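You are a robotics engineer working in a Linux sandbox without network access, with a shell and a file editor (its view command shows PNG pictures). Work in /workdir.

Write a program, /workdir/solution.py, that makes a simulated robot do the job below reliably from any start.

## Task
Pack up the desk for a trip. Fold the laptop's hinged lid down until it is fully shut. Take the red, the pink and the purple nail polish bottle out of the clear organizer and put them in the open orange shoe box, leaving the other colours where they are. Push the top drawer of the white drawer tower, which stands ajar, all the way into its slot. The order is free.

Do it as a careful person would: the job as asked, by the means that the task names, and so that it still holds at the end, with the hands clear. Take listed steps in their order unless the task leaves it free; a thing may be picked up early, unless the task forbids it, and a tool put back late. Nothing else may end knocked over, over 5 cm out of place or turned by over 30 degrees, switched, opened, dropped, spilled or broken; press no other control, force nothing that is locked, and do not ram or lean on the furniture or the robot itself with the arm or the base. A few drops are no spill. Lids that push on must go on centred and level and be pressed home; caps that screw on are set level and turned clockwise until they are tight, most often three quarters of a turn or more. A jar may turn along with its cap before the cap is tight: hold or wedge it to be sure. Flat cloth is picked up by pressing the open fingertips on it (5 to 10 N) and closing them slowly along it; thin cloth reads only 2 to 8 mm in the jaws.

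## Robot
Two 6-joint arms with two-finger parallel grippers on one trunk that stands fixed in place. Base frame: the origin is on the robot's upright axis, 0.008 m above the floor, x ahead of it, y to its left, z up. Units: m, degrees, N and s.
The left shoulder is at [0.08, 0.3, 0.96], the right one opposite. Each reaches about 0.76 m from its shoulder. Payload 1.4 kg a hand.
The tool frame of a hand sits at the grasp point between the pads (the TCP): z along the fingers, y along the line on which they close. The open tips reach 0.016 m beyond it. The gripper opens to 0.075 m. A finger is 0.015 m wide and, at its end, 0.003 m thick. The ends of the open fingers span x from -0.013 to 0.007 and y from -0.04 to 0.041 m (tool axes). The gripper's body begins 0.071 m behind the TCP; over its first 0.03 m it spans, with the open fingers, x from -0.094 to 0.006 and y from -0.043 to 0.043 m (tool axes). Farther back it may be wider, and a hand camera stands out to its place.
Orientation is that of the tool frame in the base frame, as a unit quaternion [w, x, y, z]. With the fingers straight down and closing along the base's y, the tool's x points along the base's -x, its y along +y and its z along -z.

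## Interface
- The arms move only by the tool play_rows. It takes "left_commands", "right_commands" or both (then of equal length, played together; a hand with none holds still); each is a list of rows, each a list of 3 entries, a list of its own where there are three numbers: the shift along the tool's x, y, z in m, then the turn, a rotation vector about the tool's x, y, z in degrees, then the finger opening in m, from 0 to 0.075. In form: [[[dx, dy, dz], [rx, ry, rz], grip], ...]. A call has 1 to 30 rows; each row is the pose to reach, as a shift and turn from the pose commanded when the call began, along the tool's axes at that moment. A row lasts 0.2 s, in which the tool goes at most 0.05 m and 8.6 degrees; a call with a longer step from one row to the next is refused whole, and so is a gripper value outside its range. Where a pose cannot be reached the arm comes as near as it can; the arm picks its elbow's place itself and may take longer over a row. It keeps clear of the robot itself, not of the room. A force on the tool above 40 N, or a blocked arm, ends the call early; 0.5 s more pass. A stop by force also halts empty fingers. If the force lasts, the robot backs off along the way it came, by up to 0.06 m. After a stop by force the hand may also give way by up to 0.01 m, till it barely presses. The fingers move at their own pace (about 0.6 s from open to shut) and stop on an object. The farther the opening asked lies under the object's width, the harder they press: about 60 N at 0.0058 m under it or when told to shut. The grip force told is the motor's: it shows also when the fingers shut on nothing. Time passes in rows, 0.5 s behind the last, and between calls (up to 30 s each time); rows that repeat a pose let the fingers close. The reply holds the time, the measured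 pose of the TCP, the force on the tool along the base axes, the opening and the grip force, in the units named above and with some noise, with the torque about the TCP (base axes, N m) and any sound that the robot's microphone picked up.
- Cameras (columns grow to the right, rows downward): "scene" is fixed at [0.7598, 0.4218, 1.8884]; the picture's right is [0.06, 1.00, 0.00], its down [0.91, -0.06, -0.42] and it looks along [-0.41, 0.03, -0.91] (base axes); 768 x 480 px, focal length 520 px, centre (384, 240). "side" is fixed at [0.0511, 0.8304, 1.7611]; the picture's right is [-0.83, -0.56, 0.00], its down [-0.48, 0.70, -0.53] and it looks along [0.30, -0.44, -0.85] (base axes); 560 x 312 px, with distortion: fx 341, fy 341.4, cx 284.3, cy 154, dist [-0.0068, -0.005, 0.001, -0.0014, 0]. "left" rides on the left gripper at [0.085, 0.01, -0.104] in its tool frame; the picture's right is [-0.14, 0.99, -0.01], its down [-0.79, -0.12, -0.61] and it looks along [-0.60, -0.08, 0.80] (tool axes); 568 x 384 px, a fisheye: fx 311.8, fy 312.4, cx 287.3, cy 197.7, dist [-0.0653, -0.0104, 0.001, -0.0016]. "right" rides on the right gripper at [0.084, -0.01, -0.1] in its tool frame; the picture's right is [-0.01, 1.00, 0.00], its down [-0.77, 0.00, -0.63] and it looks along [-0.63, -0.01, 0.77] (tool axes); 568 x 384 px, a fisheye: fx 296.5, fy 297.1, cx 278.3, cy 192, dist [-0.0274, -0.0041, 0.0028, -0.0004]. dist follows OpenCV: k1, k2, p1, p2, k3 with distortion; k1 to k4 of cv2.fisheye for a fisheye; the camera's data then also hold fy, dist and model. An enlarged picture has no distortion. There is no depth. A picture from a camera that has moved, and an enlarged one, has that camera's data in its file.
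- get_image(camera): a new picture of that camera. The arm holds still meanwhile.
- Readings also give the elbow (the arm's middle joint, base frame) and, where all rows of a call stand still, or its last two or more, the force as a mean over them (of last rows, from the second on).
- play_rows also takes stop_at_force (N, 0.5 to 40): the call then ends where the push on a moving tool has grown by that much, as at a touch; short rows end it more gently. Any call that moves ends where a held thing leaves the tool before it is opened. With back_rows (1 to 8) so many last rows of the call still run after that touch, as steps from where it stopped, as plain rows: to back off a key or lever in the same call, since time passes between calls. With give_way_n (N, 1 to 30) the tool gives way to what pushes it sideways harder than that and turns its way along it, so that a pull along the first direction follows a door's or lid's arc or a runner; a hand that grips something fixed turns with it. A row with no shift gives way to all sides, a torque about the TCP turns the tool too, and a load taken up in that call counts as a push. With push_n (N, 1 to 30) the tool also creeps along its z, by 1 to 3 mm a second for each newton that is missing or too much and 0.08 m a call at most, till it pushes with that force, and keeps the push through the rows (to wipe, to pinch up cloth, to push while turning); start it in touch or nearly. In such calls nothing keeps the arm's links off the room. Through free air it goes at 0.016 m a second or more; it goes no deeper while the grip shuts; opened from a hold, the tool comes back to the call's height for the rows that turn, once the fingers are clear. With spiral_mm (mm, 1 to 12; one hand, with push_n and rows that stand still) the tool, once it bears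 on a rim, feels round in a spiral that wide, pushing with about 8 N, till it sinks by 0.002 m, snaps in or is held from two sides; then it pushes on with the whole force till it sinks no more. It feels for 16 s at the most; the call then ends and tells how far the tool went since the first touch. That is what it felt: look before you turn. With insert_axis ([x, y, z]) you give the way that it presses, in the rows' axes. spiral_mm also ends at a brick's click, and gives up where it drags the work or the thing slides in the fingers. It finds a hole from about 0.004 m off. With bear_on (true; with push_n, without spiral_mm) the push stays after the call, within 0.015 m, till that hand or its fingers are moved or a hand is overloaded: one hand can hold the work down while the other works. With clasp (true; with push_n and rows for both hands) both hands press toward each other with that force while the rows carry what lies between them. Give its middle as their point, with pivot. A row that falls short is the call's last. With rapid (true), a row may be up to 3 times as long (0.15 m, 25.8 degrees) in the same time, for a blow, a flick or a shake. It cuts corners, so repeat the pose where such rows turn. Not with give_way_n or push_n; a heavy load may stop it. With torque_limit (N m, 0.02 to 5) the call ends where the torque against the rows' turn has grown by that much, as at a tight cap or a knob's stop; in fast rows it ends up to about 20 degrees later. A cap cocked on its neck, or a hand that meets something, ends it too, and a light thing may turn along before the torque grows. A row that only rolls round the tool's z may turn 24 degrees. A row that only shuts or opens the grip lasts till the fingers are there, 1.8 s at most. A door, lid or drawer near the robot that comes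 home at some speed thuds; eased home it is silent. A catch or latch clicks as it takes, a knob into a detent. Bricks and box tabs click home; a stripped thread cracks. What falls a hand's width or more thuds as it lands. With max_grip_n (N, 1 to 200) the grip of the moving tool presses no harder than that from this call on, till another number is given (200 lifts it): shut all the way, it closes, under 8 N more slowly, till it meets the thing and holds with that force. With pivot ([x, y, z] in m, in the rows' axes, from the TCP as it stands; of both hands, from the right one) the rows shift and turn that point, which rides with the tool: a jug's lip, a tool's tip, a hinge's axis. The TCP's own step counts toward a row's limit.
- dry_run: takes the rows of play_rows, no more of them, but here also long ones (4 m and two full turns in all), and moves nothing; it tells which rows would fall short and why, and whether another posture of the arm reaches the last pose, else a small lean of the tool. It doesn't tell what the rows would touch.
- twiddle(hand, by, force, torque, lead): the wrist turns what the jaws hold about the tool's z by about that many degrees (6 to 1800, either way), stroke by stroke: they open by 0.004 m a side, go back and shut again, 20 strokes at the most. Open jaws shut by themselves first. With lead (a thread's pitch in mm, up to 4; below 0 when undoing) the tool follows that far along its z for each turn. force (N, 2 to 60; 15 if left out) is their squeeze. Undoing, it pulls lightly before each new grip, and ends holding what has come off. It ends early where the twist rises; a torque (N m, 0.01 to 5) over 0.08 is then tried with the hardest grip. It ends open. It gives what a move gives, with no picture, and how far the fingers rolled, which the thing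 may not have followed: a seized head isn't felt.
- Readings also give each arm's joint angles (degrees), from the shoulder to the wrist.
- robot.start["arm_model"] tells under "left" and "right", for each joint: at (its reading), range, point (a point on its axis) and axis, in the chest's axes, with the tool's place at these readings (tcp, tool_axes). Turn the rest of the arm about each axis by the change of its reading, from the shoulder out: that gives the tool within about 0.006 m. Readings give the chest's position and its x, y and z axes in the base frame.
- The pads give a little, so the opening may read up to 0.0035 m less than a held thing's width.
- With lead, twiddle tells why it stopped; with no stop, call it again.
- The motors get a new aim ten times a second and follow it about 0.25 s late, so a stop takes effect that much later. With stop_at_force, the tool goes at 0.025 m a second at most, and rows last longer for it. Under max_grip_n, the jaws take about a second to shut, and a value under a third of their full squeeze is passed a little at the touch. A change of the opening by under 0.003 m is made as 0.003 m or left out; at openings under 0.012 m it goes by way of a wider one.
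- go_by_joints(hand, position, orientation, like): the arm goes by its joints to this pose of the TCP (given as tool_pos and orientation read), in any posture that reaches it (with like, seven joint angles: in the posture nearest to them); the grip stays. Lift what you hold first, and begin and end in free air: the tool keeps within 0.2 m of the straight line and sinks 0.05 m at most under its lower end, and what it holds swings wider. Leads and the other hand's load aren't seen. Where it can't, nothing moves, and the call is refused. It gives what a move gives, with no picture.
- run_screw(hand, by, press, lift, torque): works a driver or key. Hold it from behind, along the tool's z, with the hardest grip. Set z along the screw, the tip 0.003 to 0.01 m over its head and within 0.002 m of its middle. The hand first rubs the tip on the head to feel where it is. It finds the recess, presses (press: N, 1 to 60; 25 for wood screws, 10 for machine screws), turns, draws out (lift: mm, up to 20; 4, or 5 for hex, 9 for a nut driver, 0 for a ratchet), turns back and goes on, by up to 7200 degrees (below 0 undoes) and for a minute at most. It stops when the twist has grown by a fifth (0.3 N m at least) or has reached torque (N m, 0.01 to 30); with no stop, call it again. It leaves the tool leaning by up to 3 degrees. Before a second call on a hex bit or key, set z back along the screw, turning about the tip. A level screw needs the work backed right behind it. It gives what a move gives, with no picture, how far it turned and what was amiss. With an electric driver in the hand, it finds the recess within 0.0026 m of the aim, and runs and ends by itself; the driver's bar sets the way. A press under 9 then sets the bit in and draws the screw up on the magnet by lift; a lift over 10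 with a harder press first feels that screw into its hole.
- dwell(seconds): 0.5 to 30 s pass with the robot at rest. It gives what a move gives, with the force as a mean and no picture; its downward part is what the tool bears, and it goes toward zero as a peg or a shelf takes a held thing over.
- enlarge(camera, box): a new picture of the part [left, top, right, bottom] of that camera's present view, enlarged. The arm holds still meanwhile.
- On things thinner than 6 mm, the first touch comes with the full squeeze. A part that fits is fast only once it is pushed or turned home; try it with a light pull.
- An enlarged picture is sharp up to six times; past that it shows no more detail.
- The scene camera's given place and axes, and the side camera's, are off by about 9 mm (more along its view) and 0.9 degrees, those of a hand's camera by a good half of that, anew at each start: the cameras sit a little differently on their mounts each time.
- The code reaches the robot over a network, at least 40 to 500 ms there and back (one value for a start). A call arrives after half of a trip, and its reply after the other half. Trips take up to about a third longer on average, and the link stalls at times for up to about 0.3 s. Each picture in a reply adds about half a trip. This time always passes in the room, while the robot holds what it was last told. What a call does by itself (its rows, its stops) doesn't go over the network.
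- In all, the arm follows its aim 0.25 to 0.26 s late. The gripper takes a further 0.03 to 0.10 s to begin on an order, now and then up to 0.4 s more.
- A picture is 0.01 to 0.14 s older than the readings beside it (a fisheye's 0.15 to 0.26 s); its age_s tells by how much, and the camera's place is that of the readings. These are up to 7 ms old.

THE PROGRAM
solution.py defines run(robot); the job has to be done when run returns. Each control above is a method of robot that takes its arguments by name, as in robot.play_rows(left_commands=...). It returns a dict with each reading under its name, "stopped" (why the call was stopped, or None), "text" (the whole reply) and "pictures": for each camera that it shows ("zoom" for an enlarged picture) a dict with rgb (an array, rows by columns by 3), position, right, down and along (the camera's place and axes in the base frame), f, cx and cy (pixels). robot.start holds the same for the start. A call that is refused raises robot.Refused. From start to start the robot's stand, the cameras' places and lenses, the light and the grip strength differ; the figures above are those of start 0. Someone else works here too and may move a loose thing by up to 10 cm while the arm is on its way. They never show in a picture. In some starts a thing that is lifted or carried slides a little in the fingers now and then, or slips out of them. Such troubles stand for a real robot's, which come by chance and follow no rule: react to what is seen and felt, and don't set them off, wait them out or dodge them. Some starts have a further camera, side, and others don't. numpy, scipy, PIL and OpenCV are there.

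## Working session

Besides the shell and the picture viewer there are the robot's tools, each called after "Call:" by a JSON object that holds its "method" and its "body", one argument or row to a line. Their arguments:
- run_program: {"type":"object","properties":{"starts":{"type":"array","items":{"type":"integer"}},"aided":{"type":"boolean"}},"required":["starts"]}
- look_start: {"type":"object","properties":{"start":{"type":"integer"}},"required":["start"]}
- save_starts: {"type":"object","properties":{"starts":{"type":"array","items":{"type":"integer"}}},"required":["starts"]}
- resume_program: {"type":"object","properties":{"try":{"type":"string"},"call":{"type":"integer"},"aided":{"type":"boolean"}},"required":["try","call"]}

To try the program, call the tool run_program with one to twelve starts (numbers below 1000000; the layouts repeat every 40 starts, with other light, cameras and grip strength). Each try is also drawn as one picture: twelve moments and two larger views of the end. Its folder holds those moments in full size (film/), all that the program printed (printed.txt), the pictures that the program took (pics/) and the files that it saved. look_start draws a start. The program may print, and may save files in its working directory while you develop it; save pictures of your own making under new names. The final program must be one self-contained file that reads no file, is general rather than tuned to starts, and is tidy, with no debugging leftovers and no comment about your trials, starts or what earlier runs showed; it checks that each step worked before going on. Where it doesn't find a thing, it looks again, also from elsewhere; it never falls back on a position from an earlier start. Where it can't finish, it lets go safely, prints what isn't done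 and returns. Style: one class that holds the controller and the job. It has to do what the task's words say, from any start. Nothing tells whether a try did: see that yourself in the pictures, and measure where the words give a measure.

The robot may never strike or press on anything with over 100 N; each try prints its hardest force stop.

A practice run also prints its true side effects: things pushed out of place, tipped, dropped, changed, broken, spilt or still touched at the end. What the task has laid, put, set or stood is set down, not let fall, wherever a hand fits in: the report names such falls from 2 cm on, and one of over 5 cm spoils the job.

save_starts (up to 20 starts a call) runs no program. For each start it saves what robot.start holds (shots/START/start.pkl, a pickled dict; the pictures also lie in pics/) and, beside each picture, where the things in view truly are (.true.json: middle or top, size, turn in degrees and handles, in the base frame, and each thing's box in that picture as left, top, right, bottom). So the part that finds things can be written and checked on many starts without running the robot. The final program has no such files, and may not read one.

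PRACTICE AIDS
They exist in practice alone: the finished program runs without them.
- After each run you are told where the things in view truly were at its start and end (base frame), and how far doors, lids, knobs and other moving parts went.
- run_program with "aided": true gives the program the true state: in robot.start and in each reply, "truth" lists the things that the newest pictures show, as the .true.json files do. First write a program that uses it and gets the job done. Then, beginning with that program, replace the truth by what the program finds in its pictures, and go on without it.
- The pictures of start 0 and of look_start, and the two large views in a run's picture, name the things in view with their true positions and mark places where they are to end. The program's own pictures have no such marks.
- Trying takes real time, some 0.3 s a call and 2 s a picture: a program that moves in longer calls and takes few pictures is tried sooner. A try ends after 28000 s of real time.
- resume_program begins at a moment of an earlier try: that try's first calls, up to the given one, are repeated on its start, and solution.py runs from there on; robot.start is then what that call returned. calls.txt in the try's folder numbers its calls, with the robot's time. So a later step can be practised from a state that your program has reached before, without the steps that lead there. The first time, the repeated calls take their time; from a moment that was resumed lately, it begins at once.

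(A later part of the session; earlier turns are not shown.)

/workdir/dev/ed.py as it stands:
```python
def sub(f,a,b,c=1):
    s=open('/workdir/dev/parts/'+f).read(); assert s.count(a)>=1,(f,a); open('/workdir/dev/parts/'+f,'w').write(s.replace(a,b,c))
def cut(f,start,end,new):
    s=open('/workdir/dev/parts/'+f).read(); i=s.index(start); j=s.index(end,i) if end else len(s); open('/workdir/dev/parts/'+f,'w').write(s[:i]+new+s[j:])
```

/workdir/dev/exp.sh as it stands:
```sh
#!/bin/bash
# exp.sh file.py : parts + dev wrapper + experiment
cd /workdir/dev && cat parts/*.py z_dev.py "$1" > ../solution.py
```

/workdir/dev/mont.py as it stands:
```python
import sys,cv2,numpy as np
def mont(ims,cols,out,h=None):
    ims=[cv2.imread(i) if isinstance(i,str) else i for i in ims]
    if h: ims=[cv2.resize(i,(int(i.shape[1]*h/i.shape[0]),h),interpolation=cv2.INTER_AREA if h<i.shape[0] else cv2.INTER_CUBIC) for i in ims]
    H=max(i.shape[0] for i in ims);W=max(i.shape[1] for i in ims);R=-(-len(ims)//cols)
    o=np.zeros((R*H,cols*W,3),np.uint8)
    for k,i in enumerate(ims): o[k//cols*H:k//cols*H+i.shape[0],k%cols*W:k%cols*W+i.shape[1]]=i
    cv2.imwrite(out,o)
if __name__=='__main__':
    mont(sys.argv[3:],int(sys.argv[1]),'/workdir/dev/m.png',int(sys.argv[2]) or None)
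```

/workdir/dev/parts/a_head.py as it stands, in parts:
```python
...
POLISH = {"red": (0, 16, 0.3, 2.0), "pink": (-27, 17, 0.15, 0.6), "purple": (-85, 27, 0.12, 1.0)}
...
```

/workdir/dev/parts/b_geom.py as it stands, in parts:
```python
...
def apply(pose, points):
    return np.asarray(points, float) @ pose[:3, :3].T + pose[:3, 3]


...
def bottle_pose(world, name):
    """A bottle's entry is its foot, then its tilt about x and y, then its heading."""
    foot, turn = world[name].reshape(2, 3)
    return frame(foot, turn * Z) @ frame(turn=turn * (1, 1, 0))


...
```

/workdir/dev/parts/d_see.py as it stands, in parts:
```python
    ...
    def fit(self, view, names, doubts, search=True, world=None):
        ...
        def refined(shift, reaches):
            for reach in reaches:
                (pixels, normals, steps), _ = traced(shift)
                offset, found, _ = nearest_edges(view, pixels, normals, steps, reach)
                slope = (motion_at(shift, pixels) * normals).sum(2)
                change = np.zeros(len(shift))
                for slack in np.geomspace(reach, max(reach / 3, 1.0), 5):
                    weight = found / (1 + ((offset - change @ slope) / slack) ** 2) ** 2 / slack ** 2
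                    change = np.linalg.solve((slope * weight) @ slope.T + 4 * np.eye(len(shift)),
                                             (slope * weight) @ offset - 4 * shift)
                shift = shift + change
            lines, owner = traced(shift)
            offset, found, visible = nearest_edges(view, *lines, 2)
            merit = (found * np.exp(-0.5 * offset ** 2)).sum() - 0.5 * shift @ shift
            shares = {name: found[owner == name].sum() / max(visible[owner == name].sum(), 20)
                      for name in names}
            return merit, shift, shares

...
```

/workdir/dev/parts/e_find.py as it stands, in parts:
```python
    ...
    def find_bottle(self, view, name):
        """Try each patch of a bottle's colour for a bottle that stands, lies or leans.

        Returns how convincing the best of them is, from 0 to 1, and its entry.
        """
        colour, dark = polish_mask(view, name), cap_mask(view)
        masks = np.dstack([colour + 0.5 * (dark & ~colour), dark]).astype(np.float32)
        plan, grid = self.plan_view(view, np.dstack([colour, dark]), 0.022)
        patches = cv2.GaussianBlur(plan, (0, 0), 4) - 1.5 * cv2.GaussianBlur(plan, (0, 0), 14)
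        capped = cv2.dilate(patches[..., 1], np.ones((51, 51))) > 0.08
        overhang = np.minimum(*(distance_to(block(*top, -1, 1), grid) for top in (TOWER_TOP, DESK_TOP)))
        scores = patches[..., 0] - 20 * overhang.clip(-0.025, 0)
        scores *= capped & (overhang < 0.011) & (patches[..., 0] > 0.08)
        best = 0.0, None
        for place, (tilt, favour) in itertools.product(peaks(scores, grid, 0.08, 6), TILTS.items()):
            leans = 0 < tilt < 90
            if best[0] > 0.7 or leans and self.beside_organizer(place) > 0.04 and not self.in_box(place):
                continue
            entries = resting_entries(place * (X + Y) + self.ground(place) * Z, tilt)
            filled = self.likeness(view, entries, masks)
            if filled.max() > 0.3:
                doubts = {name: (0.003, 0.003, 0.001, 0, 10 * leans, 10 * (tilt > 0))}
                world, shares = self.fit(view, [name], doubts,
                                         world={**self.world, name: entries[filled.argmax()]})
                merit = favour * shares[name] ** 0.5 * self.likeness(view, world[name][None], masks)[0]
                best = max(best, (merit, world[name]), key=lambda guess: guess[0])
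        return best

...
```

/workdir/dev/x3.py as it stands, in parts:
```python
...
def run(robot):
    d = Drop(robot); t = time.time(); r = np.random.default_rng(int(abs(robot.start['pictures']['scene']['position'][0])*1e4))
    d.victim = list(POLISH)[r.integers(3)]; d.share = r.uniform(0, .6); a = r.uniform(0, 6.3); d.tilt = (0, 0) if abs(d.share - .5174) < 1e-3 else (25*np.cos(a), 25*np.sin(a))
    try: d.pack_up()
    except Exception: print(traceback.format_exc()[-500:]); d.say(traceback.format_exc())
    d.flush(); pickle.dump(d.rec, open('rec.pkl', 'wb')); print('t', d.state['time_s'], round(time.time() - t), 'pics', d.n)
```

Call:
{"method": "run_program", "body": {
  "starts": [3,1,6,10],
  "aided": true
}}

```text
start 3: the program ran to its end; ended at 185 s after 107 calls; force stops 0; side effects: nail polish bottle broken; picture: runs/015_start3/film.png
truly, at the start (base frame, m): laptop lid middle [0.228, 0.715, 0.872], turned to 65.4 degrees (shut 0.0, open 125.0); nail polish bottle middle [0.554, 0.393, 0.783], turned 137.0 degrees; shoe box middle [0.438, 0.515, 0.81], turned 48.0 degrees; nail polish bottle middle [0.573, 0.358, 0.783], turned 31.0 degrees; nail polish bottle middle [0.601, 0.331, 0.783], turned -70.0 degrees; top drawer tower drawer middle [0.562, 0.257, 0.632], slid to 0.05 (shut 0.0, open 0.274); laptop middle [0.184, 0.666, 0.761], turned -42.0 degrees; rent card middle [-0.126, 0.957, 0.754], turned 46.0 degrees
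truly, at the end (base frame, m): laptop lid middle [0.228, 0.715, 0.872], turned to 65.4 degrees (shut 0.0, open 125.0); nail polish bottle middle [223.367, -194.373, -59.986], turned -6.0 degrees; shoe box middle [0.438, 0.515, 0.81], turned 48.0 degrees; nail polish bottle middle [0.431, 0.441, 0.793], turned 31.0 degrees; nail polish bottle middle [0.378, 0.504, 0.793], turned -41.0 degrees; top drawer tower drawer middle [0.562, 0.257, 0.632], slid to 0.05 (shut 0.0, open 0.274); nail polish bottle middle [0.625, 0.3, 0.783], turned -52.0 degrees; thread spool middle [0.454, 0.242, 0.618], turned -35.0 degrees; nail polish bottle middle [0.648, 0.271, 0.783], turned -52.0 degrees
truly, parts that move: laptop lid turns from 0 (shut) to 125 (open) degrees: 65.4 at the start, 65.4 to 65.4 on the way, 65.4 at the end; top drawer tower drawer slides from 0 (shut) to 274 (open) mm: 50 at the start, 50 to 50 on the way, 50 at the end; desk lamp switch slides from 0 (shut) to 2 (open) mm: -0 at the start, -0 to -0 on the way, -0 at the end
drop red [ 0.163  0.142  0.214  1.49  30.559  0.449]
Could not put the red bottle in the box this time: slipped
Could not put the red bottle in the box this time: the red bottle was not found
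t 185.0 278 pics 31

start 1: the program ran to its end; ended at 210 s after 127 calls; force stops 0; side effects: none; picture: runs/015_start1/film.png
truly, at the start (base frame, m): laptop lid middle [0.359, 0.726, 0.881], turned to 67.7 degrees (shut 0.0, open 125.0); nail polish bottle middle [0.611, 0.303, 0.788], turned 173.0 degrees; shoe box middle [0.537, 0.497, 0.82], turned 40.0 degrees; nail polish bottle middle [0.647, 0.286, 0.788], turned -164.0 degrees; nail polish bottle middle [0.679, 0.259, 0.788], turned -73.0 degrees; top drawer tower drawer middle [0.625, 0.225, 0.64], slid to 0.05 (shut 0.0, open 0.274); laptop middle [0.305, 0.681, 0.769], turned -50.0 degrees; rent card middle [0.037, 1.011, 0.762], turned 38.0 degrees
truly, at the end (base frame, m): laptop lid middle [0.359, 0.726, 0.881], turned to 67.7 degrees (shut 0.0, open 125.0); nail polish bottle middle [0.51, 0.42, 0.798], turned -165.0 degrees; shoe box middle [0.537, 0.497, 0.82], turned 40.0 degrees; nail polish bottle middle [0.456, 0.429, 0.798], turned -151.0 degrees; nail polish bottle middle [0.459, 0.482, 0.798], turned 0.0 degrees; top drawer tower drawer middle [0.625, 0.225, 0.64], slid to 0.05 (shut 0.0, open 0.274)
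truly, parts that move: laptop lid turns from 0 (shut) to 125 (open) degrees: 67.7 at the start, 67.7 to 67.7 on the way, 67.7 at the end; top drawer tower drawer slides from 0 (shut) to 274 (open) mm: 50 at the start, 50 to 50 on the way, 50 at the end; desk lamp switch slides from 0 (shut) to 2 (open) mm: -0 at the start, -0 to -0 on the way, -0 at the end
drop pink [ 0.149  0.041  0.138  0.005 40.986  1.297]
Could not put the pink bottle in the box this time: slipped
t 209.4 317 pics 36

start 6: the program ran to its end; ended at 264 s after 135 calls; force stops 0; side effects: nail polish bottle was dropped, not set down; nail polish bottle was let fall 7 cm into its place; picture: runs/015_start6/film.png
truly, at the start (base frame, m): laptop lid middle [0.69, 0.359, 0.893], turned to 74.7 degrees (shut 0.0, open 125.0); nail polish bottle middle [0.646, -0.109, 0.797], turned -22.0 degrees; shoe box middle [0.671, 0.069, 0.826], turned 1.0 degrees; nail polish bottle middle [0.642, -0.152, 0.797], turned 36.0 degrees; nail polish bottle middle [0.639, -0.191, 0.797], turned -119.0 degrees; top drawer tower drawer middle [0.567, -0.198, 0.648], slid to 0.05 (shut 0.0, open 0.274); nail polish bottle middle [0.642, -0.27, 0.797], turned -90.0 degrees; thread spool middle [0.485, -0.266, 0.634], turned -81.0 degrees; nail polish bottle middle [0.642, -0.232, 0.797], turned -90.0 degrees; thread spool middle [0.484, -0.221, 0.634], turned -101.0 degrees; thread spool middle [0.531, -0.265, 0.634], turned -96.0 degrees; thread spool middle [0.479, -0.175, 0.634], turned -103.0 degrees; thread spool middle [0.53, -0.218, 0.634], turned -80.0 degrees; nail polish bottle middle [0.688, -0.272, 0.797], turned -90.0 degrees; thread spool middle [0.533, -0.171, 0.634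], turned -91.0 degrees; nail polish bottle middle [0.688, -0.232, 0.797], turned -90.0 degrees
truly, at the end (base frame, m): laptop lid middle [0.69, 0.359, 0.893], turned to 74.7 degrees (shut 0.0, open 125.0); nail polish bottle middle [0.631, 0.074, 0.807], turned 1.0 degrees; shoe box middle [0.671, 0.069, 0.826], turned 1.0 degrees; nail polish bottle middle [0.599, 0.033, 0.807], turned 43.0 degrees; nail polish bottle middle [0.653, -0.205, 0.797], turned -116.0 degrees; top drawer tower drawer middle [0.567, -0.198, 0.648], slid to 0.05 (shut 0.0, open 0.274)
truly, parts that move: laptop lid turns from 0 (shut) to 125 (open) degrees: 74.7 at the start, 74.7 to 74.7 on the way, 74.7 at the end; top drawer tower drawer slides from 0 (shut) to 274 (open) mm: 50 at the start, 50 to 50 on the way, 50 at the end
drop purple [ 0.162  0.004  0.134  7.37  31.374  0.121]
Could not put the purple bottle in the box this time: slipped
Could not put the purple bottle in the box this time: the right camera does not show what was expected
Could not put the purple bottle in the box this time: the right camera does not show what was expected
Could not put the purple bottle in the box this time: the right camera does not show what was expected
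Not done: put the purple bottle in the box
t 262.7 372 pics 42

start 10: the program ran to its end; ended at 200 s after 116 calls; force stops 0; side effects: none; picture: runs/015_start10/film.png
truly, at the start (base frame, m): laptop lid middle [0.354, 0.777, 0.892], turned to 71.3 degrees (shut 0.0, open 125.0); nail polish bottle middle [0.61, 0.375, 0.802], turned 35.0 degrees; shoe box middle [0.523, 0.54, 0.829], turned 39.0 degrees; nail polish bottle middle [0.638, 0.343, 0.802], turned 84.0 degrees; nail polish bottle middle [0.664, 0.314, 0.802], turned 168.0 degrees; top drawer tower drawer middle [0.606, 0.266, 0.649], slid to 0.05 (shut 0.0, open 0.274); laptop middle [0.295, 0.728, 0.778], turned -51.0 degrees; rent card middle [0.034, 1.064, 0.771], turned 37.0 degrees
truly, at the end (base frame, m): laptop lid middle [0.354, 0.777, 0.892], turned to 71.3 degrees (shut 0.0, open 125.0); nail polish bottle middle [0.507, 0.476, 0.812], turned 36.0 degrees; shoe box middle [0.523, 0.54, 0.829], turned 39.0 degrees; nail polish bottle middle [0.445, 0.53, 0.812], turned 107.0 degrees; nail polish bottle middle [0.461, 0.441, 0.787], turned 127.0 degrees; top drawer tower drawer middle [0.606, 0.266, 0.649], slid to 0.05 (shut 0.0, open 0.274)
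truly, parts that move: laptop lid turns from 0 (shut) to 125 (open) degrees: 71.3 at the start, 71.3 to 71.3 on the way, 71.3 at the end; top drawer tower drawer slides from 0 (shut) to 274 (open) mm: 50 at the start, 50 to 50 on the way, 50 at the end; desk lamp switch slides from 0 (shut) to 2 (open) mm: -0 at the start, -0 to -0 on the way, -0 at the end
drop purple [  0.165   0.035   0.185 -20.184  42.984  -0.036]
Could not put the purple bottle in the box this time: slipped
Could not put the purple bottle in the box this time: the purple bottle is not where it was expected
t 199.2 304 pics 30
```

```bash
cd /workdir; W=130 dev/sm 015_start3 'DROP' 300 | grep 'find_bottle red\|pic .* s' | tail -12; echo;  dev/lg runs/015_start6/log.txt | grep -B12 -m1 '!! .*does not show' | cut -c1-190 | grep -v ' r [0-9]'; echo; W=170 dev/sm 015_start10 'DROP' 300 | grep 'purple\|pic\|landing'
```

```text
 62.2 pic 11 side [246, 130, 461, 311]
 62.2 < find_bottle red (.0, None) .0s
 69.8 < find_bottle red ((.06974792480468749), ([.225, -.117, .013,  , 90 , 123.189])) .2s
 73.4 < find_bottle red (.0, None) .1s
 171.0 pic 26 scene 
 171.0 pic 27 scene [311, 215, 585, 480]
 171.0 < find_bottle red ((.3090126687988034), ([.148, .218, .014,  ,  , ])) .2s
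 171.0 pic 28 side 
 171.0 pic 29 side [246, 130, 461, 311]
 171.0 < find_bottle red (.0, None) .0s
 176.2 < find_bottle red ((.1619159969305021), ([.133, .205, .02 ,  , 65.812, 38.172])) .6s
 179.7 < find_bottle red ((.1278865016548295), ([.142, .214, .027,  , 90 , 19.504])) .3s

 183.0 pic 24 scene 
 183.0 adopt box False [.674] [.212 .265 .188 .985]
 183.0 adopt box True [.674 .674] [.212 .265 .213 .986]
 183.0 fit {furniture: .6, box: .0, purple: .6} right:[-.007 .003 -.003 1.135 -.268 1.675] box:[.212 .265 .213 .986] S[1.036 .991] purple:[.186 -.008 .004]
 187.9 pic 25 right 
 187.9 fit {furniture: .31, box: .0, purple: .5} right:[-.005 .001 -.004 1.179 -.137 1.689] box:[.212 .265 .213 .986] S[1.035 .993] purple:[.185 -.008 .004]
 187.9 pic 26 scene 
 187.9 adopt box False [.667] [.212 .265 .213 .986]
 187.9 adopt box True [.667 .667] [.212 .265 .192 .987]
 187.9 fit {furniture: .31, box: .0, purple: .5} right:[-.005 .001 -.004 1.179 -.137 1.689] box:[.212 .265 .192 .987] S[1.035 .993] purple:[.185 -.008 .004]
 187.9 !! take_bottle RuntimeError(the right camera does not show what was expected)

 138.5 DROP purple .2435721584767452 [.165 .035 .185 -20.184 42.984 -.036]
 147.4 pic 20 scene 
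 147.4 pic 21 scene [267, 207, 582, 480]
 147.4 < find_bottle purple ((.6845764160156249), ([.154, .03 , .013,  , 90 , 180.409])) .5s
 147.4 < plan_transfer purple (left, ([.127, .03 , .02 ,  , 50 , ]), None) 1.1s
 154.2 pic 22 left 
 154.2 < find_bottle purple ((.6496543552151405), ([.154, .03 , .013,  , 90 , 180.569])) .5s
 154.2 < plan_transfer purple (left, ([.128, .03 , .019,  , 50 , ]), None) 1.2s
 154.2 > take_bottle left purple
 162.3 pic 23 left 
 162.3 fit {furniture: .53, box: .59, purple: .89} left:[-.013 -.004 -.001 1.967 -2.191 -3.585] S[.987 1.017] purple:[.154 .029 .013  91.54 181.689]
 167.0 pic 24 left 
 167.0 fit {furniture: .39, box: .4, purple: .69} left:[-.011 -.002  2.141 -2.177 -3.633] S[.989 1.017] purple:[.154 .03 .013  91.014 181.213]
 167.0 pic 25 scene 
 167.0 fit {furniture: .36, box: .53, purple: .72} left:[-.013 -.002 - 2.291 -2.014 -3.582] S[.989 1.018] purple:[.154 .03 .013  91.285 181.392]
 176.4 pic 26 left 
 176.4 adopt purple False [.4 .05 .05] [.154 .03 .013  91.285 181.392]
 176.4 < landing left [.12 .227 .038  26 -1.548] .6s
 181.5 pic 27 left 
 181.5 adopt purple False [.5 .05 ] [.154 .03 .013  91.285 181.392]
 181.5 < landing left [.12 .227 .038  26 -1.548] .7s
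 195.3 pic 28 left 
 195.3 < find_bottle purple (.0, None) .1s
 199.2 pic 29 scene 
 199.2 pic 30 scene [267, 207, 582, 480]
 199.2 < find_bottle purple ((.7), ([.138, .229, .027,  , 90 , 180.725])) .5s
```

```bash
cd /workdir; python3 dev/mont.py 3 330 runs/015_start3/v027.jpg runs/015_start6/v025.jpg runs/015_start10/v026.jpg runs/015_start10/v027.jpg runs/015_start10/v028.jpg runs/015_start10/v030.jpg
```

```text
(no output)
```

View /workdir/dev/m.png

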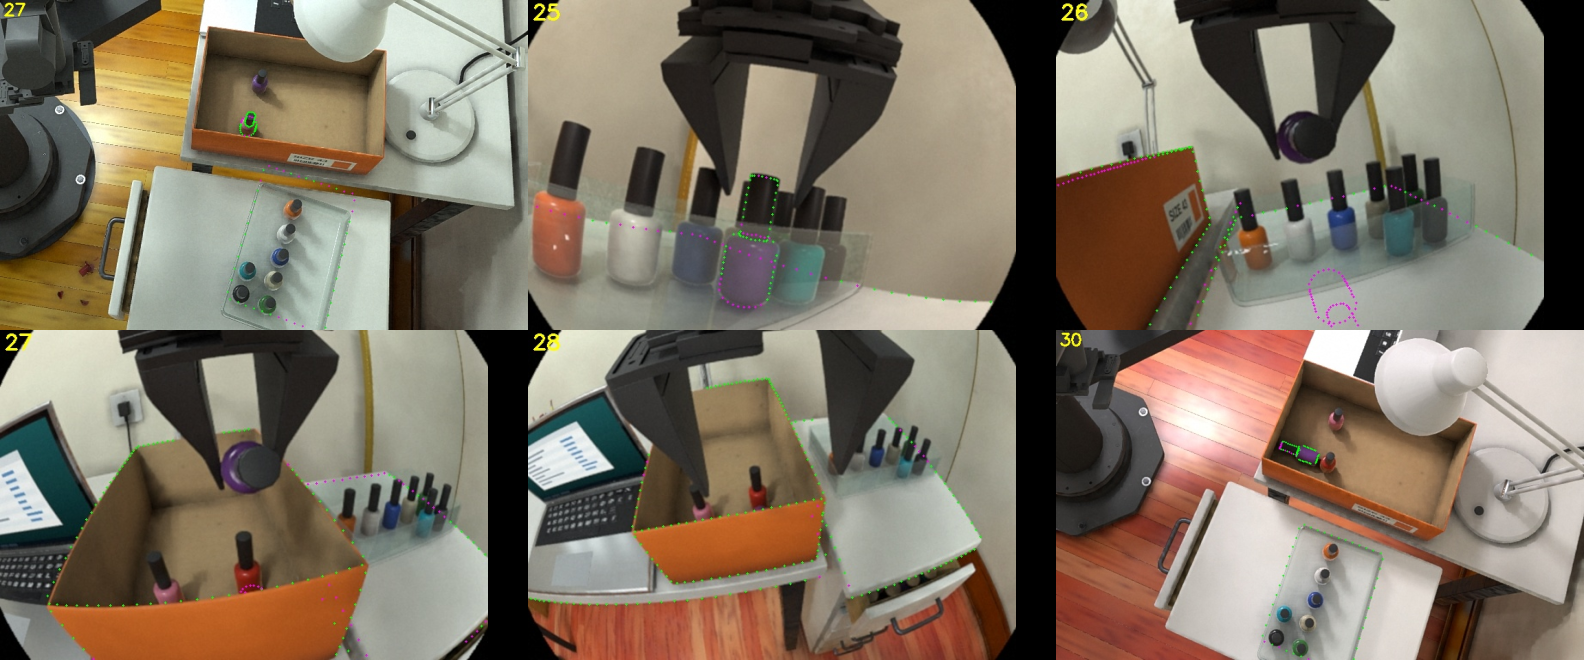

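```bash
cd /workdir/dev; cat > /tmp/e.py <<'E'
import sys;sys.path.insert(0,'/workdir/dev')
from ed import *
sub('d_see.py','''                      for name in names}
            return merit''','''                      for name in np.unique(owner).tolist()}
            return merit''')
sub('e_find.py','''        best = 0.0, None
''','''        for other in filter(self.packed, POLISH.keys() - {name}):
            scores *= np.linalg.norm(grid - apply(bottle_pose(self.world, other), 0.02 * Z), axis=2) > 0.022
        best = 0.0, None
''')
s=open('/workdir/dev/x3.py').read()
s=s.replace("d.tilt = (0, 0) if abs(d.share - .5174) < 1e-3 else (25*np.cos(a), 25*np.sin(a))","d.share *= .6; d.tilt = (30*np.sign(np.cos(a)), 25*np.sin(a))")
open('/workdir/dev/x3.py','w').write(s)
E
python3 /tmp/e.py; ./exp.sh x3.py
```

```text
(no output)
```

Call:
{"method": "run_program", "body": {
  "starts": [6,9,15,4],
  "aided": true
}}

```text
start 6: the program ran to its end; ended at 227 s after 121 calls; force stops 0; side effects: nail polish bottle was dropped, not set down; nail polish bottle was let fall 7 cm into its place; picture: runs/016_start6/film.png
truly, at the start (base frame, m): laptop lid middle [0.69, 0.359, 0.893], turned to 74.7 degrees (shut 0.0, open 125.0); nail polish bottle middle [0.646, -0.109, 0.797], turned -22.0 degrees; shoe box middle [0.671, 0.069, 0.826], turned 1.0 degrees; nail polish bottle middle [0.642, -0.152, 0.797], turned 36.0 degrees; nail polish bottle middle [0.639, -0.191, 0.797], turned -119.0 degrees; top drawer tower drawer middle [0.567, -0.198, 0.648], slid to 0.05 (shut 0.0, open 0.274); nail polish bottle middle [0.642, -0.27, 0.797], turned -90.0 degrees; thread spool middle [0.485, -0.266, 0.634], turned -81.0 degrees; nail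 polish bottle middle [0.642, -0.232, 0.797], turned -90.0 degrees; thread spool middle [0.484, -0.221, 0.634], turned -101.0 degrees; thread spool middle [0.531, -0.265, 0.634], turned -96.0 degrees; thread spool middle [0.479, -0.175, 0.634], turned -103.0 degrees; thread spool middle [0.53, -0.218, 0.634], turned -80.0 degrees; nail polish bottle middle [0.688, -0.272, 0.797], turned -90.0 degrees; thread spool middle [0.533, -0.171, 0.634], turned -91.0 degrees; nail polish bottle middle [0.688, -0.232, 0.797], turned -90.0 degrees
truly, at the end (base frame, m): laptop lid middle [0.69, 0.359, 0.893], turned to 74.7 degrees (shut 0.0, open 125.0); nail polish bottle middle [0.634, 0.075, 0.807], turned 1.0 degrees; shoe box middle [0.671, 0.069, 0.826], turned 1.0 degrees; nail polish bottle middle [0.596, 0.03, 0.807], turned 43.0 degrees; nail polish bottle middle [0.637, -0.194, 0.799], turned -115.0 degrees; top drawer tower drawer middle [0.567, -0.198, 0.648], slid to 0.05 (shut 0.0, open 0.274)
truly, parts that move: laptop lid turns from 0 (shut) to 125 (open) degrees: 74.7 at the start, 74.7 to 74.7 on the way, 74.7 at the end; top drawer tower drawer slides from 0 (shut) to 274 (open) mm: 50 at the start, 50 to 50 on the way, 50 at the end
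drop purple [ 0.161  0.005  0.13   7.189 30.749  0.126]
Could not put the purple bottle in the box this time: slipped
Could not put the purple bottle in the box this time: the purple bottle is not where it was expected
Could not put the purple bottle in the box this time: the purple bottle is not where it was expected
Could not put the purple bottle in the box this time: the purple bottle is not where it was expected
Not done: put the purple bottle in the box
t 224.3 273 pics 38

start 9: the program ran to its end; ended at 352 s after 186 calls; force stops 0; side effects: nail polish bottle was dropped, not set down; nail polish bottle was let fall 7 cm into its place; picture: runs/016_start9/film.png
truly, at the start (base frame, m): laptop lid middle [0.709, 0.421, 0.887], turned to 74.7 degrees (shut 0.0, open 125.0); nail polish bottle middle [0.676, -0.058, 0.794], turned -11.0 degrees; shoe box middle [0.704, 0.13, 0.818], turned 4.0 degrees; nail polish bottle middle [0.683, -0.103, 0.794], turned 44.0 degrees; nail polish bottle middle [0.682, -0.141, 0.794], turned 78.0 degrees; top drawer tower drawer middle [0.614, -0.142, 0.642], slid to 0.05 (shut 0.0, open 0.274); nail polish bottle middle [0.694, -0.216, 0.794], turned -84.0 degrees; thread spool middle [0.581, -0.21, 0.628], turned -93.0 degrees; nail polish bottle middle [0.69, -0.18, 0.794], turned -84.0 degrees; thread spool middle [0.578, -0.164, 0.628], turned -77.0 degrees; thread spool middle [0.579, -0.117, 0.628], turned -88.0 degrees; thread spool middle [0.526, -0.077, 0.628], turned -79.0 degrees; nail polish bottle middle [0.739, -0.213, 0.794], turned -84.0 degrees; nail polish bottle middle [0.735, -0.175, 0.794], turned -84.0 degrees; laptop middle [0.627, 0.415, 0.771], turned -86.0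 degrees; nail polish bottle middle [0.731, -0.139, 0.794], turned -84.0 degrees
truly, at the end (base frame, m): laptop lid middle [0.709, 0.421, 0.887], turned to 74.7 degrees (shut 0.0, open 125.0); nail polish bottle middle [0.654, 0.166, 0.804], turned 12.0 degrees; shoe box middle [0.704, 0.13, 0.818], turned 4.0 degrees; nail polish bottle middle [0.659, 0.082, 0.804], turned 35.0 degrees; nail polish bottle middle [0.686, -0.152, 0.79], turned 59.0 degrees; top drawer tower drawer middle [0.614, -0.142, 0.642], slid to 0.05 (shut 0.0, open 0.274)
truly, parts that move: laptop lid turns from 0 (shut) to 125 (open) degrees: 74.7 at the start, 74.7 to 74.7 on the way, 74.7 at the end; top drawer tower drawer slides from 0 (shut) to 274 (open) mm: 50 at the start, 50 to 50 on the way, 50 at the end; desk lamp switch slides from 0 (shut) to 2 (open) mm: -0 at the start, -0 to -0 on the way, -0 at the end
Could not put the red bottle in the box this time: the right camera does not show what was expected
drop purple [ 0.148  0.004  0.131  8.302 39.913  0.049]
Could not put the purple bottle in the box this time: slipped
Could not put the purple bottle in the box this time: no hand can bring the purple bottle to the box
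Could not put the purple bottle in the box this time: no hand can bring the purple bottle to the box
Could not put the purple bottle in the box this time: no hand can bring the purple bottle to the box
Not done: put the purple bottle in the box
t 350.8 431 pics 58

start 15: the program ran to its end; ended at 223 s after 111 calls; force stops 0; side effects: none; picture: runs/016_start15/film.png
truly, at the start (base frame, m): laptop lid middle [0.25, 0.827, 0.894], turned to 84.3 degrees (shut 0.0, open 125.0); nail polish bottle middle [0.541, 0.456, 0.795], turned 158.0 degrees; shoe box middle [0.44, 0.604, 0.824], turned 49.0 degrees; nail polish bottle middle [0.577, 0.431, 0.795], turned 117.0 degrees; nail polish bottle middle [0.612, 0.407, 0.795], turned 156.0 degrees; top drawer tower drawer middle [0.568, 0.348, 0.646], slid to 0.05 (shut 0.0, open 0.274); thread spool middle [0.46, 0.331, 0.632], turned -34.0 degrees; thread spool middle [0.492, 0.298, 0.632], turned -55.0 degrees; nail polish bottle middle [0.642, 0.376, 0.795], turned -40.0 degrees; nail polish bottle middle [0.573, 0.493, 0.795], turned -40.0 degrees; nail polish bottle middle [0.607, 0.465, 0.795], turned -40.0 degrees; thread spool middle [0.53, 0.27, 0.632], turned -54.0 degrees; nail polish bottle middle [0.64, 0.437, 0.795], turned -40.0 degrees; nail polish bottle middle [0.672, 0.351, 0.795], turned -40.0 degrees; thread spool middle [0.564, 0.242, 0.632], turned -33.0 degrees; thread spool middle [0.558, 0.379, 0.632], turned -27.0 degrees
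truly, at the end (base frame, m): laptop lid middle [0.25, 0.827, 0.894], turned to 84.3 degrees (shut 0.0, open 125.0); nail polish bottle middle [0.365, 0.542, 0.785], turned -34.0 degrees; shoe box middle [0.428, 0.61, 0.824], turned 47.0 degrees; nail polish bottle middle [0.419, 0.536, 0.805], turned 101.0 degrees; nail polish bottle middle [0.359, 0.59, 0.805], turned 171.0 degrees; top drawer tower drawer middle [0.568, 0.348, 0.646], slid to 0.05 (shut 0.0, open 0.274); left wardrobe door middle [-0.059, -0.69, 1.147], turned to 0.0 degrees (shut 0.0, open 108.0)
truly, parts that move: laptop lid turns from 0 (shut) to 125 (open) degrees: 84.3 at the start, 84.3 to 84.3 on the way, 84.3 at the end; top drawer tower drawer slides from 0 (shut) to 274 (open) mm: 50 at the start, 50 to 50 on the way, 50 at the end; left wardrobe door turns from 0 (shut) to 108 (open) degrees: 0 at the start, 0 to 0 on the way, 0 at the end; desk lamp switch slides from 0 (shut) to 2 (open) mm: -0 at the start, -0 to -0 on the way, -0 at the end
drop red [ 0.157  0.111  0.198  4.529 33.942  0.246]
Could not put the red bottle in the box this time: slipped
Could not put the red bottle in the box this time: the red bottle is not where it was expected
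t 221.8 288 pics 30

start 4: the program ran to its end; ended at 233 s after 123 calls; force stops 0; side effects: none; picture: runs/016_start4/film.png
truly, at the start (base frame, m): laptop lid middle [0.218, 0.761, 0.887], turned to 68.9 degrees (shut 0.0, open 125.0); nail polish bottle middle [0.562, 0.421, 0.793], turned -118.0 degrees; shoe box middle [0.437, 0.571, 0.821], turned 52.0 degrees; nail polish bottle middle [0.585, 0.387, 0.793], turned -120.0 degrees; nail polish bottle middle [0.612, 0.363, 0.793], turned -119.0 degrees; top drawer tower drawer middle [0.579, 0.322, 0.645], slid to 0.05 (shut 0.0, open 0.274); nail polish bottle middle [0.588, 0.453, 0.793], turned -40.0 degrees; thread spool middle [0.471, 0.3, 0.628], turned -31.0 degrees; nail polish bottle middle [0.643, 0.344, 0.793], turned -40.0 degrees; nail polish bottle middle [0.618, 0.428, 0.793], turned -40.0 degrees; thread spool middle [0.5, 0.261, 0.628], turned -46.0 degrees; nail polish bottle middle [0.647, 0.403, 0.793], turned -40.0 degrees; nail polish bottle middle [0.67, 0.321, 0.793], turned -40.0 degrees; thread spool middle [0.544, 0.243, 0.628], turned -51.0 degrees; nail polish bottle middle [0.674, 0.38, 0.793], turned -40.0 degrees; make-up organizer middle [0.659, 0.41, 0.782], turned -40.0 degrees
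truly, at the end (base frame, m): laptop lid middle [0.218, 0.761, 0.887], turned to 68.9 degrees (shut 0.0, open 125.0); nail polish bottle middle [0.435, 0.501, 0.803], turned -110.0 degrees; shoe box middle [0.437, 0.571, 0.821], turned 52.0 degrees; nail polish bottle middle [0.387, 0.505, 0.803], turned -134.0 degrees; nail polish bottle middle [0.373, 0.554, 0.803], turned -51.0 degrees; top drawer tower drawer middle [0.579, 0.322, 0.645], slid to 0.05 (shut 0.0, open 0.274); left wardrobe door middle [0.005, -0.746, 1.146], turned to 0.0 degrees (shut 0.0, open 108.0)
truly, parts that move: laptop lid turns from 0 (shut) to 125 (open) degrees: 68.9 at the start, 68.9 to 68.9 on the way, 68.9 at the end; top drawer tower drawer slides from 0 (shut) to 274 (open) mm: 50 at the start, 50 to 50 on the way, 50 at the end; left wardrobe door turns from 0 (shut) to 108 (open) degrees: 0 at the start, 0 to 0 on the way, 0 at the end; desk lamp switch slides from 0 (shut) to 2 (open) mm: -0 at the start, -0 to -0 on the way, -0 at the end
drop pink [ 0.152  0.041  0.146 -7.407 32.424  1.071]
Could not put the pink bottle in the box this time: slipped
t 231.7 284 pics 32
```

```bash
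cd /workdir; W=130 dev/sm 016_start6 'DROP' 300 | grep 'find_bottle\|pic\|plan' | head -12; echo; W=130 dev/sm 016_start9 'DROP' 300 | grep 'find_bottle\|pic\|plan' | head -12; echo;  dev/lg runs/016_start9/log.txt | grep -B12 -m1 '!! .*does not show' | cut -c1-190 | grep -v 'adopt' | tail -7; echo; W=150 dev/sm 016_start15 '> take_bottle left red' 50 2 | tail -32
```

```text
 177.5 pic 20 scene 
 177.5 pic 21 scene [281, 6, 631, 306]
 177.5 < find_bottle purple ((.4823386786579651), ([.192, -.004, .006,  , 32.775, 163.37])) .7s
 177.5 pic 22 side 
 177.5 pic 23 side [164, 86, 321, 216]
 177.5 < find_bottle purple ((.6250311648153758), ([.192, -.002, .017,  , 90 , 244.781])) 1.2s
 177.5 < plan_transfer purple (right, ([.18 , -.024, .024, 50 , 30 , -10]), [([.04, .09, ])]) 1.1s
 188.7 pic 24 right 
 188.7 < find_bottle purple ((.11516633942034527), ([.186, .01 , .017,  , 90 , 299.261])) .4s
 194.3 pic 25 scene 
 194.3 pic 26 scene [281, 6, 631, 306]
 194.3 < find_bottle purple ((.4687701069922979), ([.192, -.004, .006,  , 32.916, 163.689])) .7s

 210.5 pic 33 scene 
 210.5 pic 34 scene [344, 207, 616, 480]
 210.5 < find_bottle red ((.687255859375), ([.169, .08 , .004,  ,  , ])) .7s
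 210.5 < find_bottle purple ((.5371863766353904), ([.197, .017, .017,  , 90 , 237.782])) .6s
 210.5 pic 35 side 
 210.5 pic 36 side [54, 85, 305, 299]
 210.5 < find_bottle purple ((.48592698064377754), ([.169, -.038, .017,  , 90 , 50.959])) .8s
 221.1 pic 37 right 
 221.1 < find_bottle purple ((.5611418052496762), ([.192, .014, .017,  , 90 , 282.041])) .9s
 221.1 < plan_transfer red (right, ([.165, .079, .065, 7.5 , 50 , ]), [([.04, .09, ])]) .9s
 225.3 pic 38 right 
 225.3 < find_bottle red ((.7555358176676339), ([.173, .079, .004,  ,  , ])) .2s

 49.4 route right [.17 .088 .102  50 ] n 18 gap .02 at 17 obst 18 of 41 .3s
 52.1 r 9 [.168 .089 .104] [1 50 -] F [-7 -4 ] g .035 
 52.1 pic 9 right 
 52.1 fit {box: .29, cap: .78, furniture: .4, red: .28} right:[.002 -.044 -.014 1.845 4.036 -.527] box:[.22 .287 -.079 .94] S[1.009 .998] red:[.173 .087 .004]
 52.1 pic 10 scene 
 52.1 fit {box: .49, cap: .47, furniture: .42, red: .28} right:[-.004 -.048 -.012 1.261 3.8 .938] box:[.213 .266 -.608 .939] S[1 1.014] red:[.175 .086 .004]
 52.1 !! take_bottle RuntimeError(the right camera does not show what was expected)

 193.8 adopt red False [.05  ] [.195 .135 .002  28.034 123.945]
 193.8 > put_bottle left
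 193.8 < landing left [.112 .266 .066 7.5 30 7.174] .7s
 193.8 route left [.098 .265 .206 7.5 30 7.174] gap .021 at 28 obst 2
 201.1 l 22 [.098 .262 .209] [7 30 6] F [1 -1 -] g .0147 
 201.1 pic 27 left 
 201.1 fit {box: .94, furniture: .7} left:[-.012 -.011 .001 -.215 -1.226 -3.865] S[1.024 .971]
 201.1 adopt red False [.519 .091 .05] [.195 .135 .002  28.034 123.945]
 201.1 < landing left [.112 .266 .066 7.5 30 7.174] .7s
 201.1 route left [.112 .266 .081 7.5 30 7.174] gap .012 at 9 obst 19
 205.5 l 9 [.114 .266 .087] [8 31 7] F [-3  2] g .0147 
 206.8 l 2 [.113 .268 .082] [8 30 7] F [-2 - 1] g .0147 
 208.6 l 5 [.114 .267 .067] [8 30 7] F [-1 -1 1] g .0147 
 210.0 l 2 [.113 .267 .065] [8 30 7] F [-1 1 1] g .0347 
 212.7 l 9 [.102 .268 .146] [7 29 8] F [1  -1] g .0347 
 212.7 route left [.019 .269 .226  10 ] gap .022 at 0 obst 2
 214.9 l 6 [.019 .266 .227] [ 10 ] F [ -1 -1] g .0347 
 216.5 l 2 [.019 .266 .227] [- 10 -] F [-1 -1 -1] g .0747 
 216.5 pic 28 left 
 216.5 fit {box: .9, furniture: .84} left:[-.013 -.01 .003 -.704 -1.454 -2.614] S[1.024 .971]
 216.5 < find_bottle red ((.2699596249653073), ([.148, .225, .014,  ,  , ])) .7s
 216.5 > withdraw
 216.5 route left [-.215 .085 .276 -76.331 26.443 -.5] gap .04 at 0 obst 37
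 221.8 l 14 [-.215 .089 .277] [-76 26 -] F [1 2 -2] g .0747 
 221.8 > survey
 221.8 pic 29 scene 
 221.8 adopt box False [.438] [.211 .267 -.349 1.005]
 221.8 adopt box True [.84 .438] [.209 .278 -1.285 1.004]
 221.8 pic 30 scene [371, 183, 612, 471]
 221.8 adopt organizer True [.875] [.224 .008 .774 .166 .218]
 221.8 < find_bottle red ((.6794708251953124), ([.151, .283, .027,  , 90 , 181.672])) 2.0s
 221.8 > withdraw
```

```bash
cd /workdir; python3 dev/mont.py 3 330 runs/016_start6/v024.jpg runs/016_start9/v037.jpg runs/016_start9/v009.jpg runs/016_start9/v008.jpg runs/016_start15/v026.jpg runs/016_start15/v027.jpg;  dev/lg runs/016_start9/log.txt | grep 'fit\|adopt box\|pic' | head -24 | cut -c1-150; W=150 dev/sm 016_start15 '> take_bottle left red' 18 2
```

```text
 9.1 pic 1 scene 
 9.1 adopt box True [.715 .708 .5 .243] [.213 .267 -.557 .939]
 9.1 pic 2 scene [344, 206, 616, 480]
 9.1 pic 3 side 
 9.1 adopt box False [.422] [.213 .267 -.557 .939]
 9.1 adopt box True [.516 .422] [.221 .287 -.124 .939]
 9.1 pic 4 side [54, 85, 306, 300]
 19.5 pic 5 right 
 19.5 fit {fingers: .9} right mount:[-.003 -.007 .012 .098 -.058 .051]
 19.5 fit {box: .55, furniture: .85} right:[-.003 -.041 .011 -.008 4.233 1.712] box:[.221 .287 -.131 .939] S[1 1]
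 29.1 pic 6 left 
 29.1 fit {fingers: .88} left mount:[-.001 .001 -.011 .073 .008 .087]
 29.1 fit {box: .99, furniture: .25} left:[.014 -.02 -.002 -.899 1.871 -.4] box:[.22 .287 -.155 .939] S[1 1]
 33.4 pic 7 left 
 33.4 fit {fingers: .82} left mount:[-.001 .001 -.011 .15 -.011 .082]
 33.4 fit {box: .96, furniture: .38} left:[.013 -.022  -.159 2.168 -1.315] box:[.22 .287 -.071 .94] S[1 1]
 44.4 pic 8 right 
 44.4 fit {fingers: .99} right mount:[-.002 -.008 .013 .108 -.052 .12]
 44.4 fit {box: .58, furniture: .65} right:[-.002 -.041 .005 .944 4.953 1.373] box:[.22 .287 -.074 .939] S[1 1]
 52.1 pic 9 right 
 52.1 fit {box: .29, cap: .78, furniture: .4, red: .28} right:[.002 -.044 -.014 1.845 4.036 -.527] box:[.22 .287 -.079 .94] S[1.009 .998] red:[.173 .0
 52.1 pic 10 scene 
 52.1 adopt box False [.361] [.22 .287 -.074 .939]
 52.1 adopt box True [.722 .361] [.213 .267 -.579 .939]
 169.6 > take_bottle left red
 175.2 l 2 [.128 .143 .162] [- 11 -1] F [-2 1 -1] g .0338 
 175.2 route left [.179 .158 .098 -80 10 20] gap .001 at 30 obst 9
 179.8 l 17 [.179 .157 .099] [-80 10 20] F [- -1 2] g .0338 
 179.8 pic 24 left 
 179.8 fit {box: .94, furniture: .82} left:[-.014 .005 .004 -.881 -1.105 -2.223] S[1.024 .971]
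 181.7 l 2 [.179 .158 .093] [-80 10 21] F [-3  1] g .0338 
 183.3 l 4 [.181 .156 .077] [-80 11 21] F [-1 - 2] g .0338 
 183.3 pic 25 left 
 183.3 fit {box: 1.0, furniture: .15} left:[-.014 .004 .003 -1.135 -1.018 -1.942] S[1.024 .971]
 185.3 l 2 [.18 .156 .071] [-80 10 21] F [ -1 3] g .0338 
 186.5 l 2 [.179 .157 .069] [-80 10 20] F [-2  2] g .0338 
 188.4 l 2 [.18 .159 .068] [-80 10 20] F [-4 2 ] g .0227 
 189.8 l 3 [.18 .158 .06] [-80 10 20] F [-1 1 2] g .0227 
 191.2 l 2 [.18 .158 .06] [-80 10 20] F [-1 -1 3] g .0147 
 193.8 l 9 [.175 .16 .125] [-80 8 18] F [- -1 -3] g .0147 
 193.8 pic 26 left 
 193.8 fit {box: .95, furniture: .74} left:[-.008 -.008  -1.112 .674 -3.086] S[1.024 .971]
```

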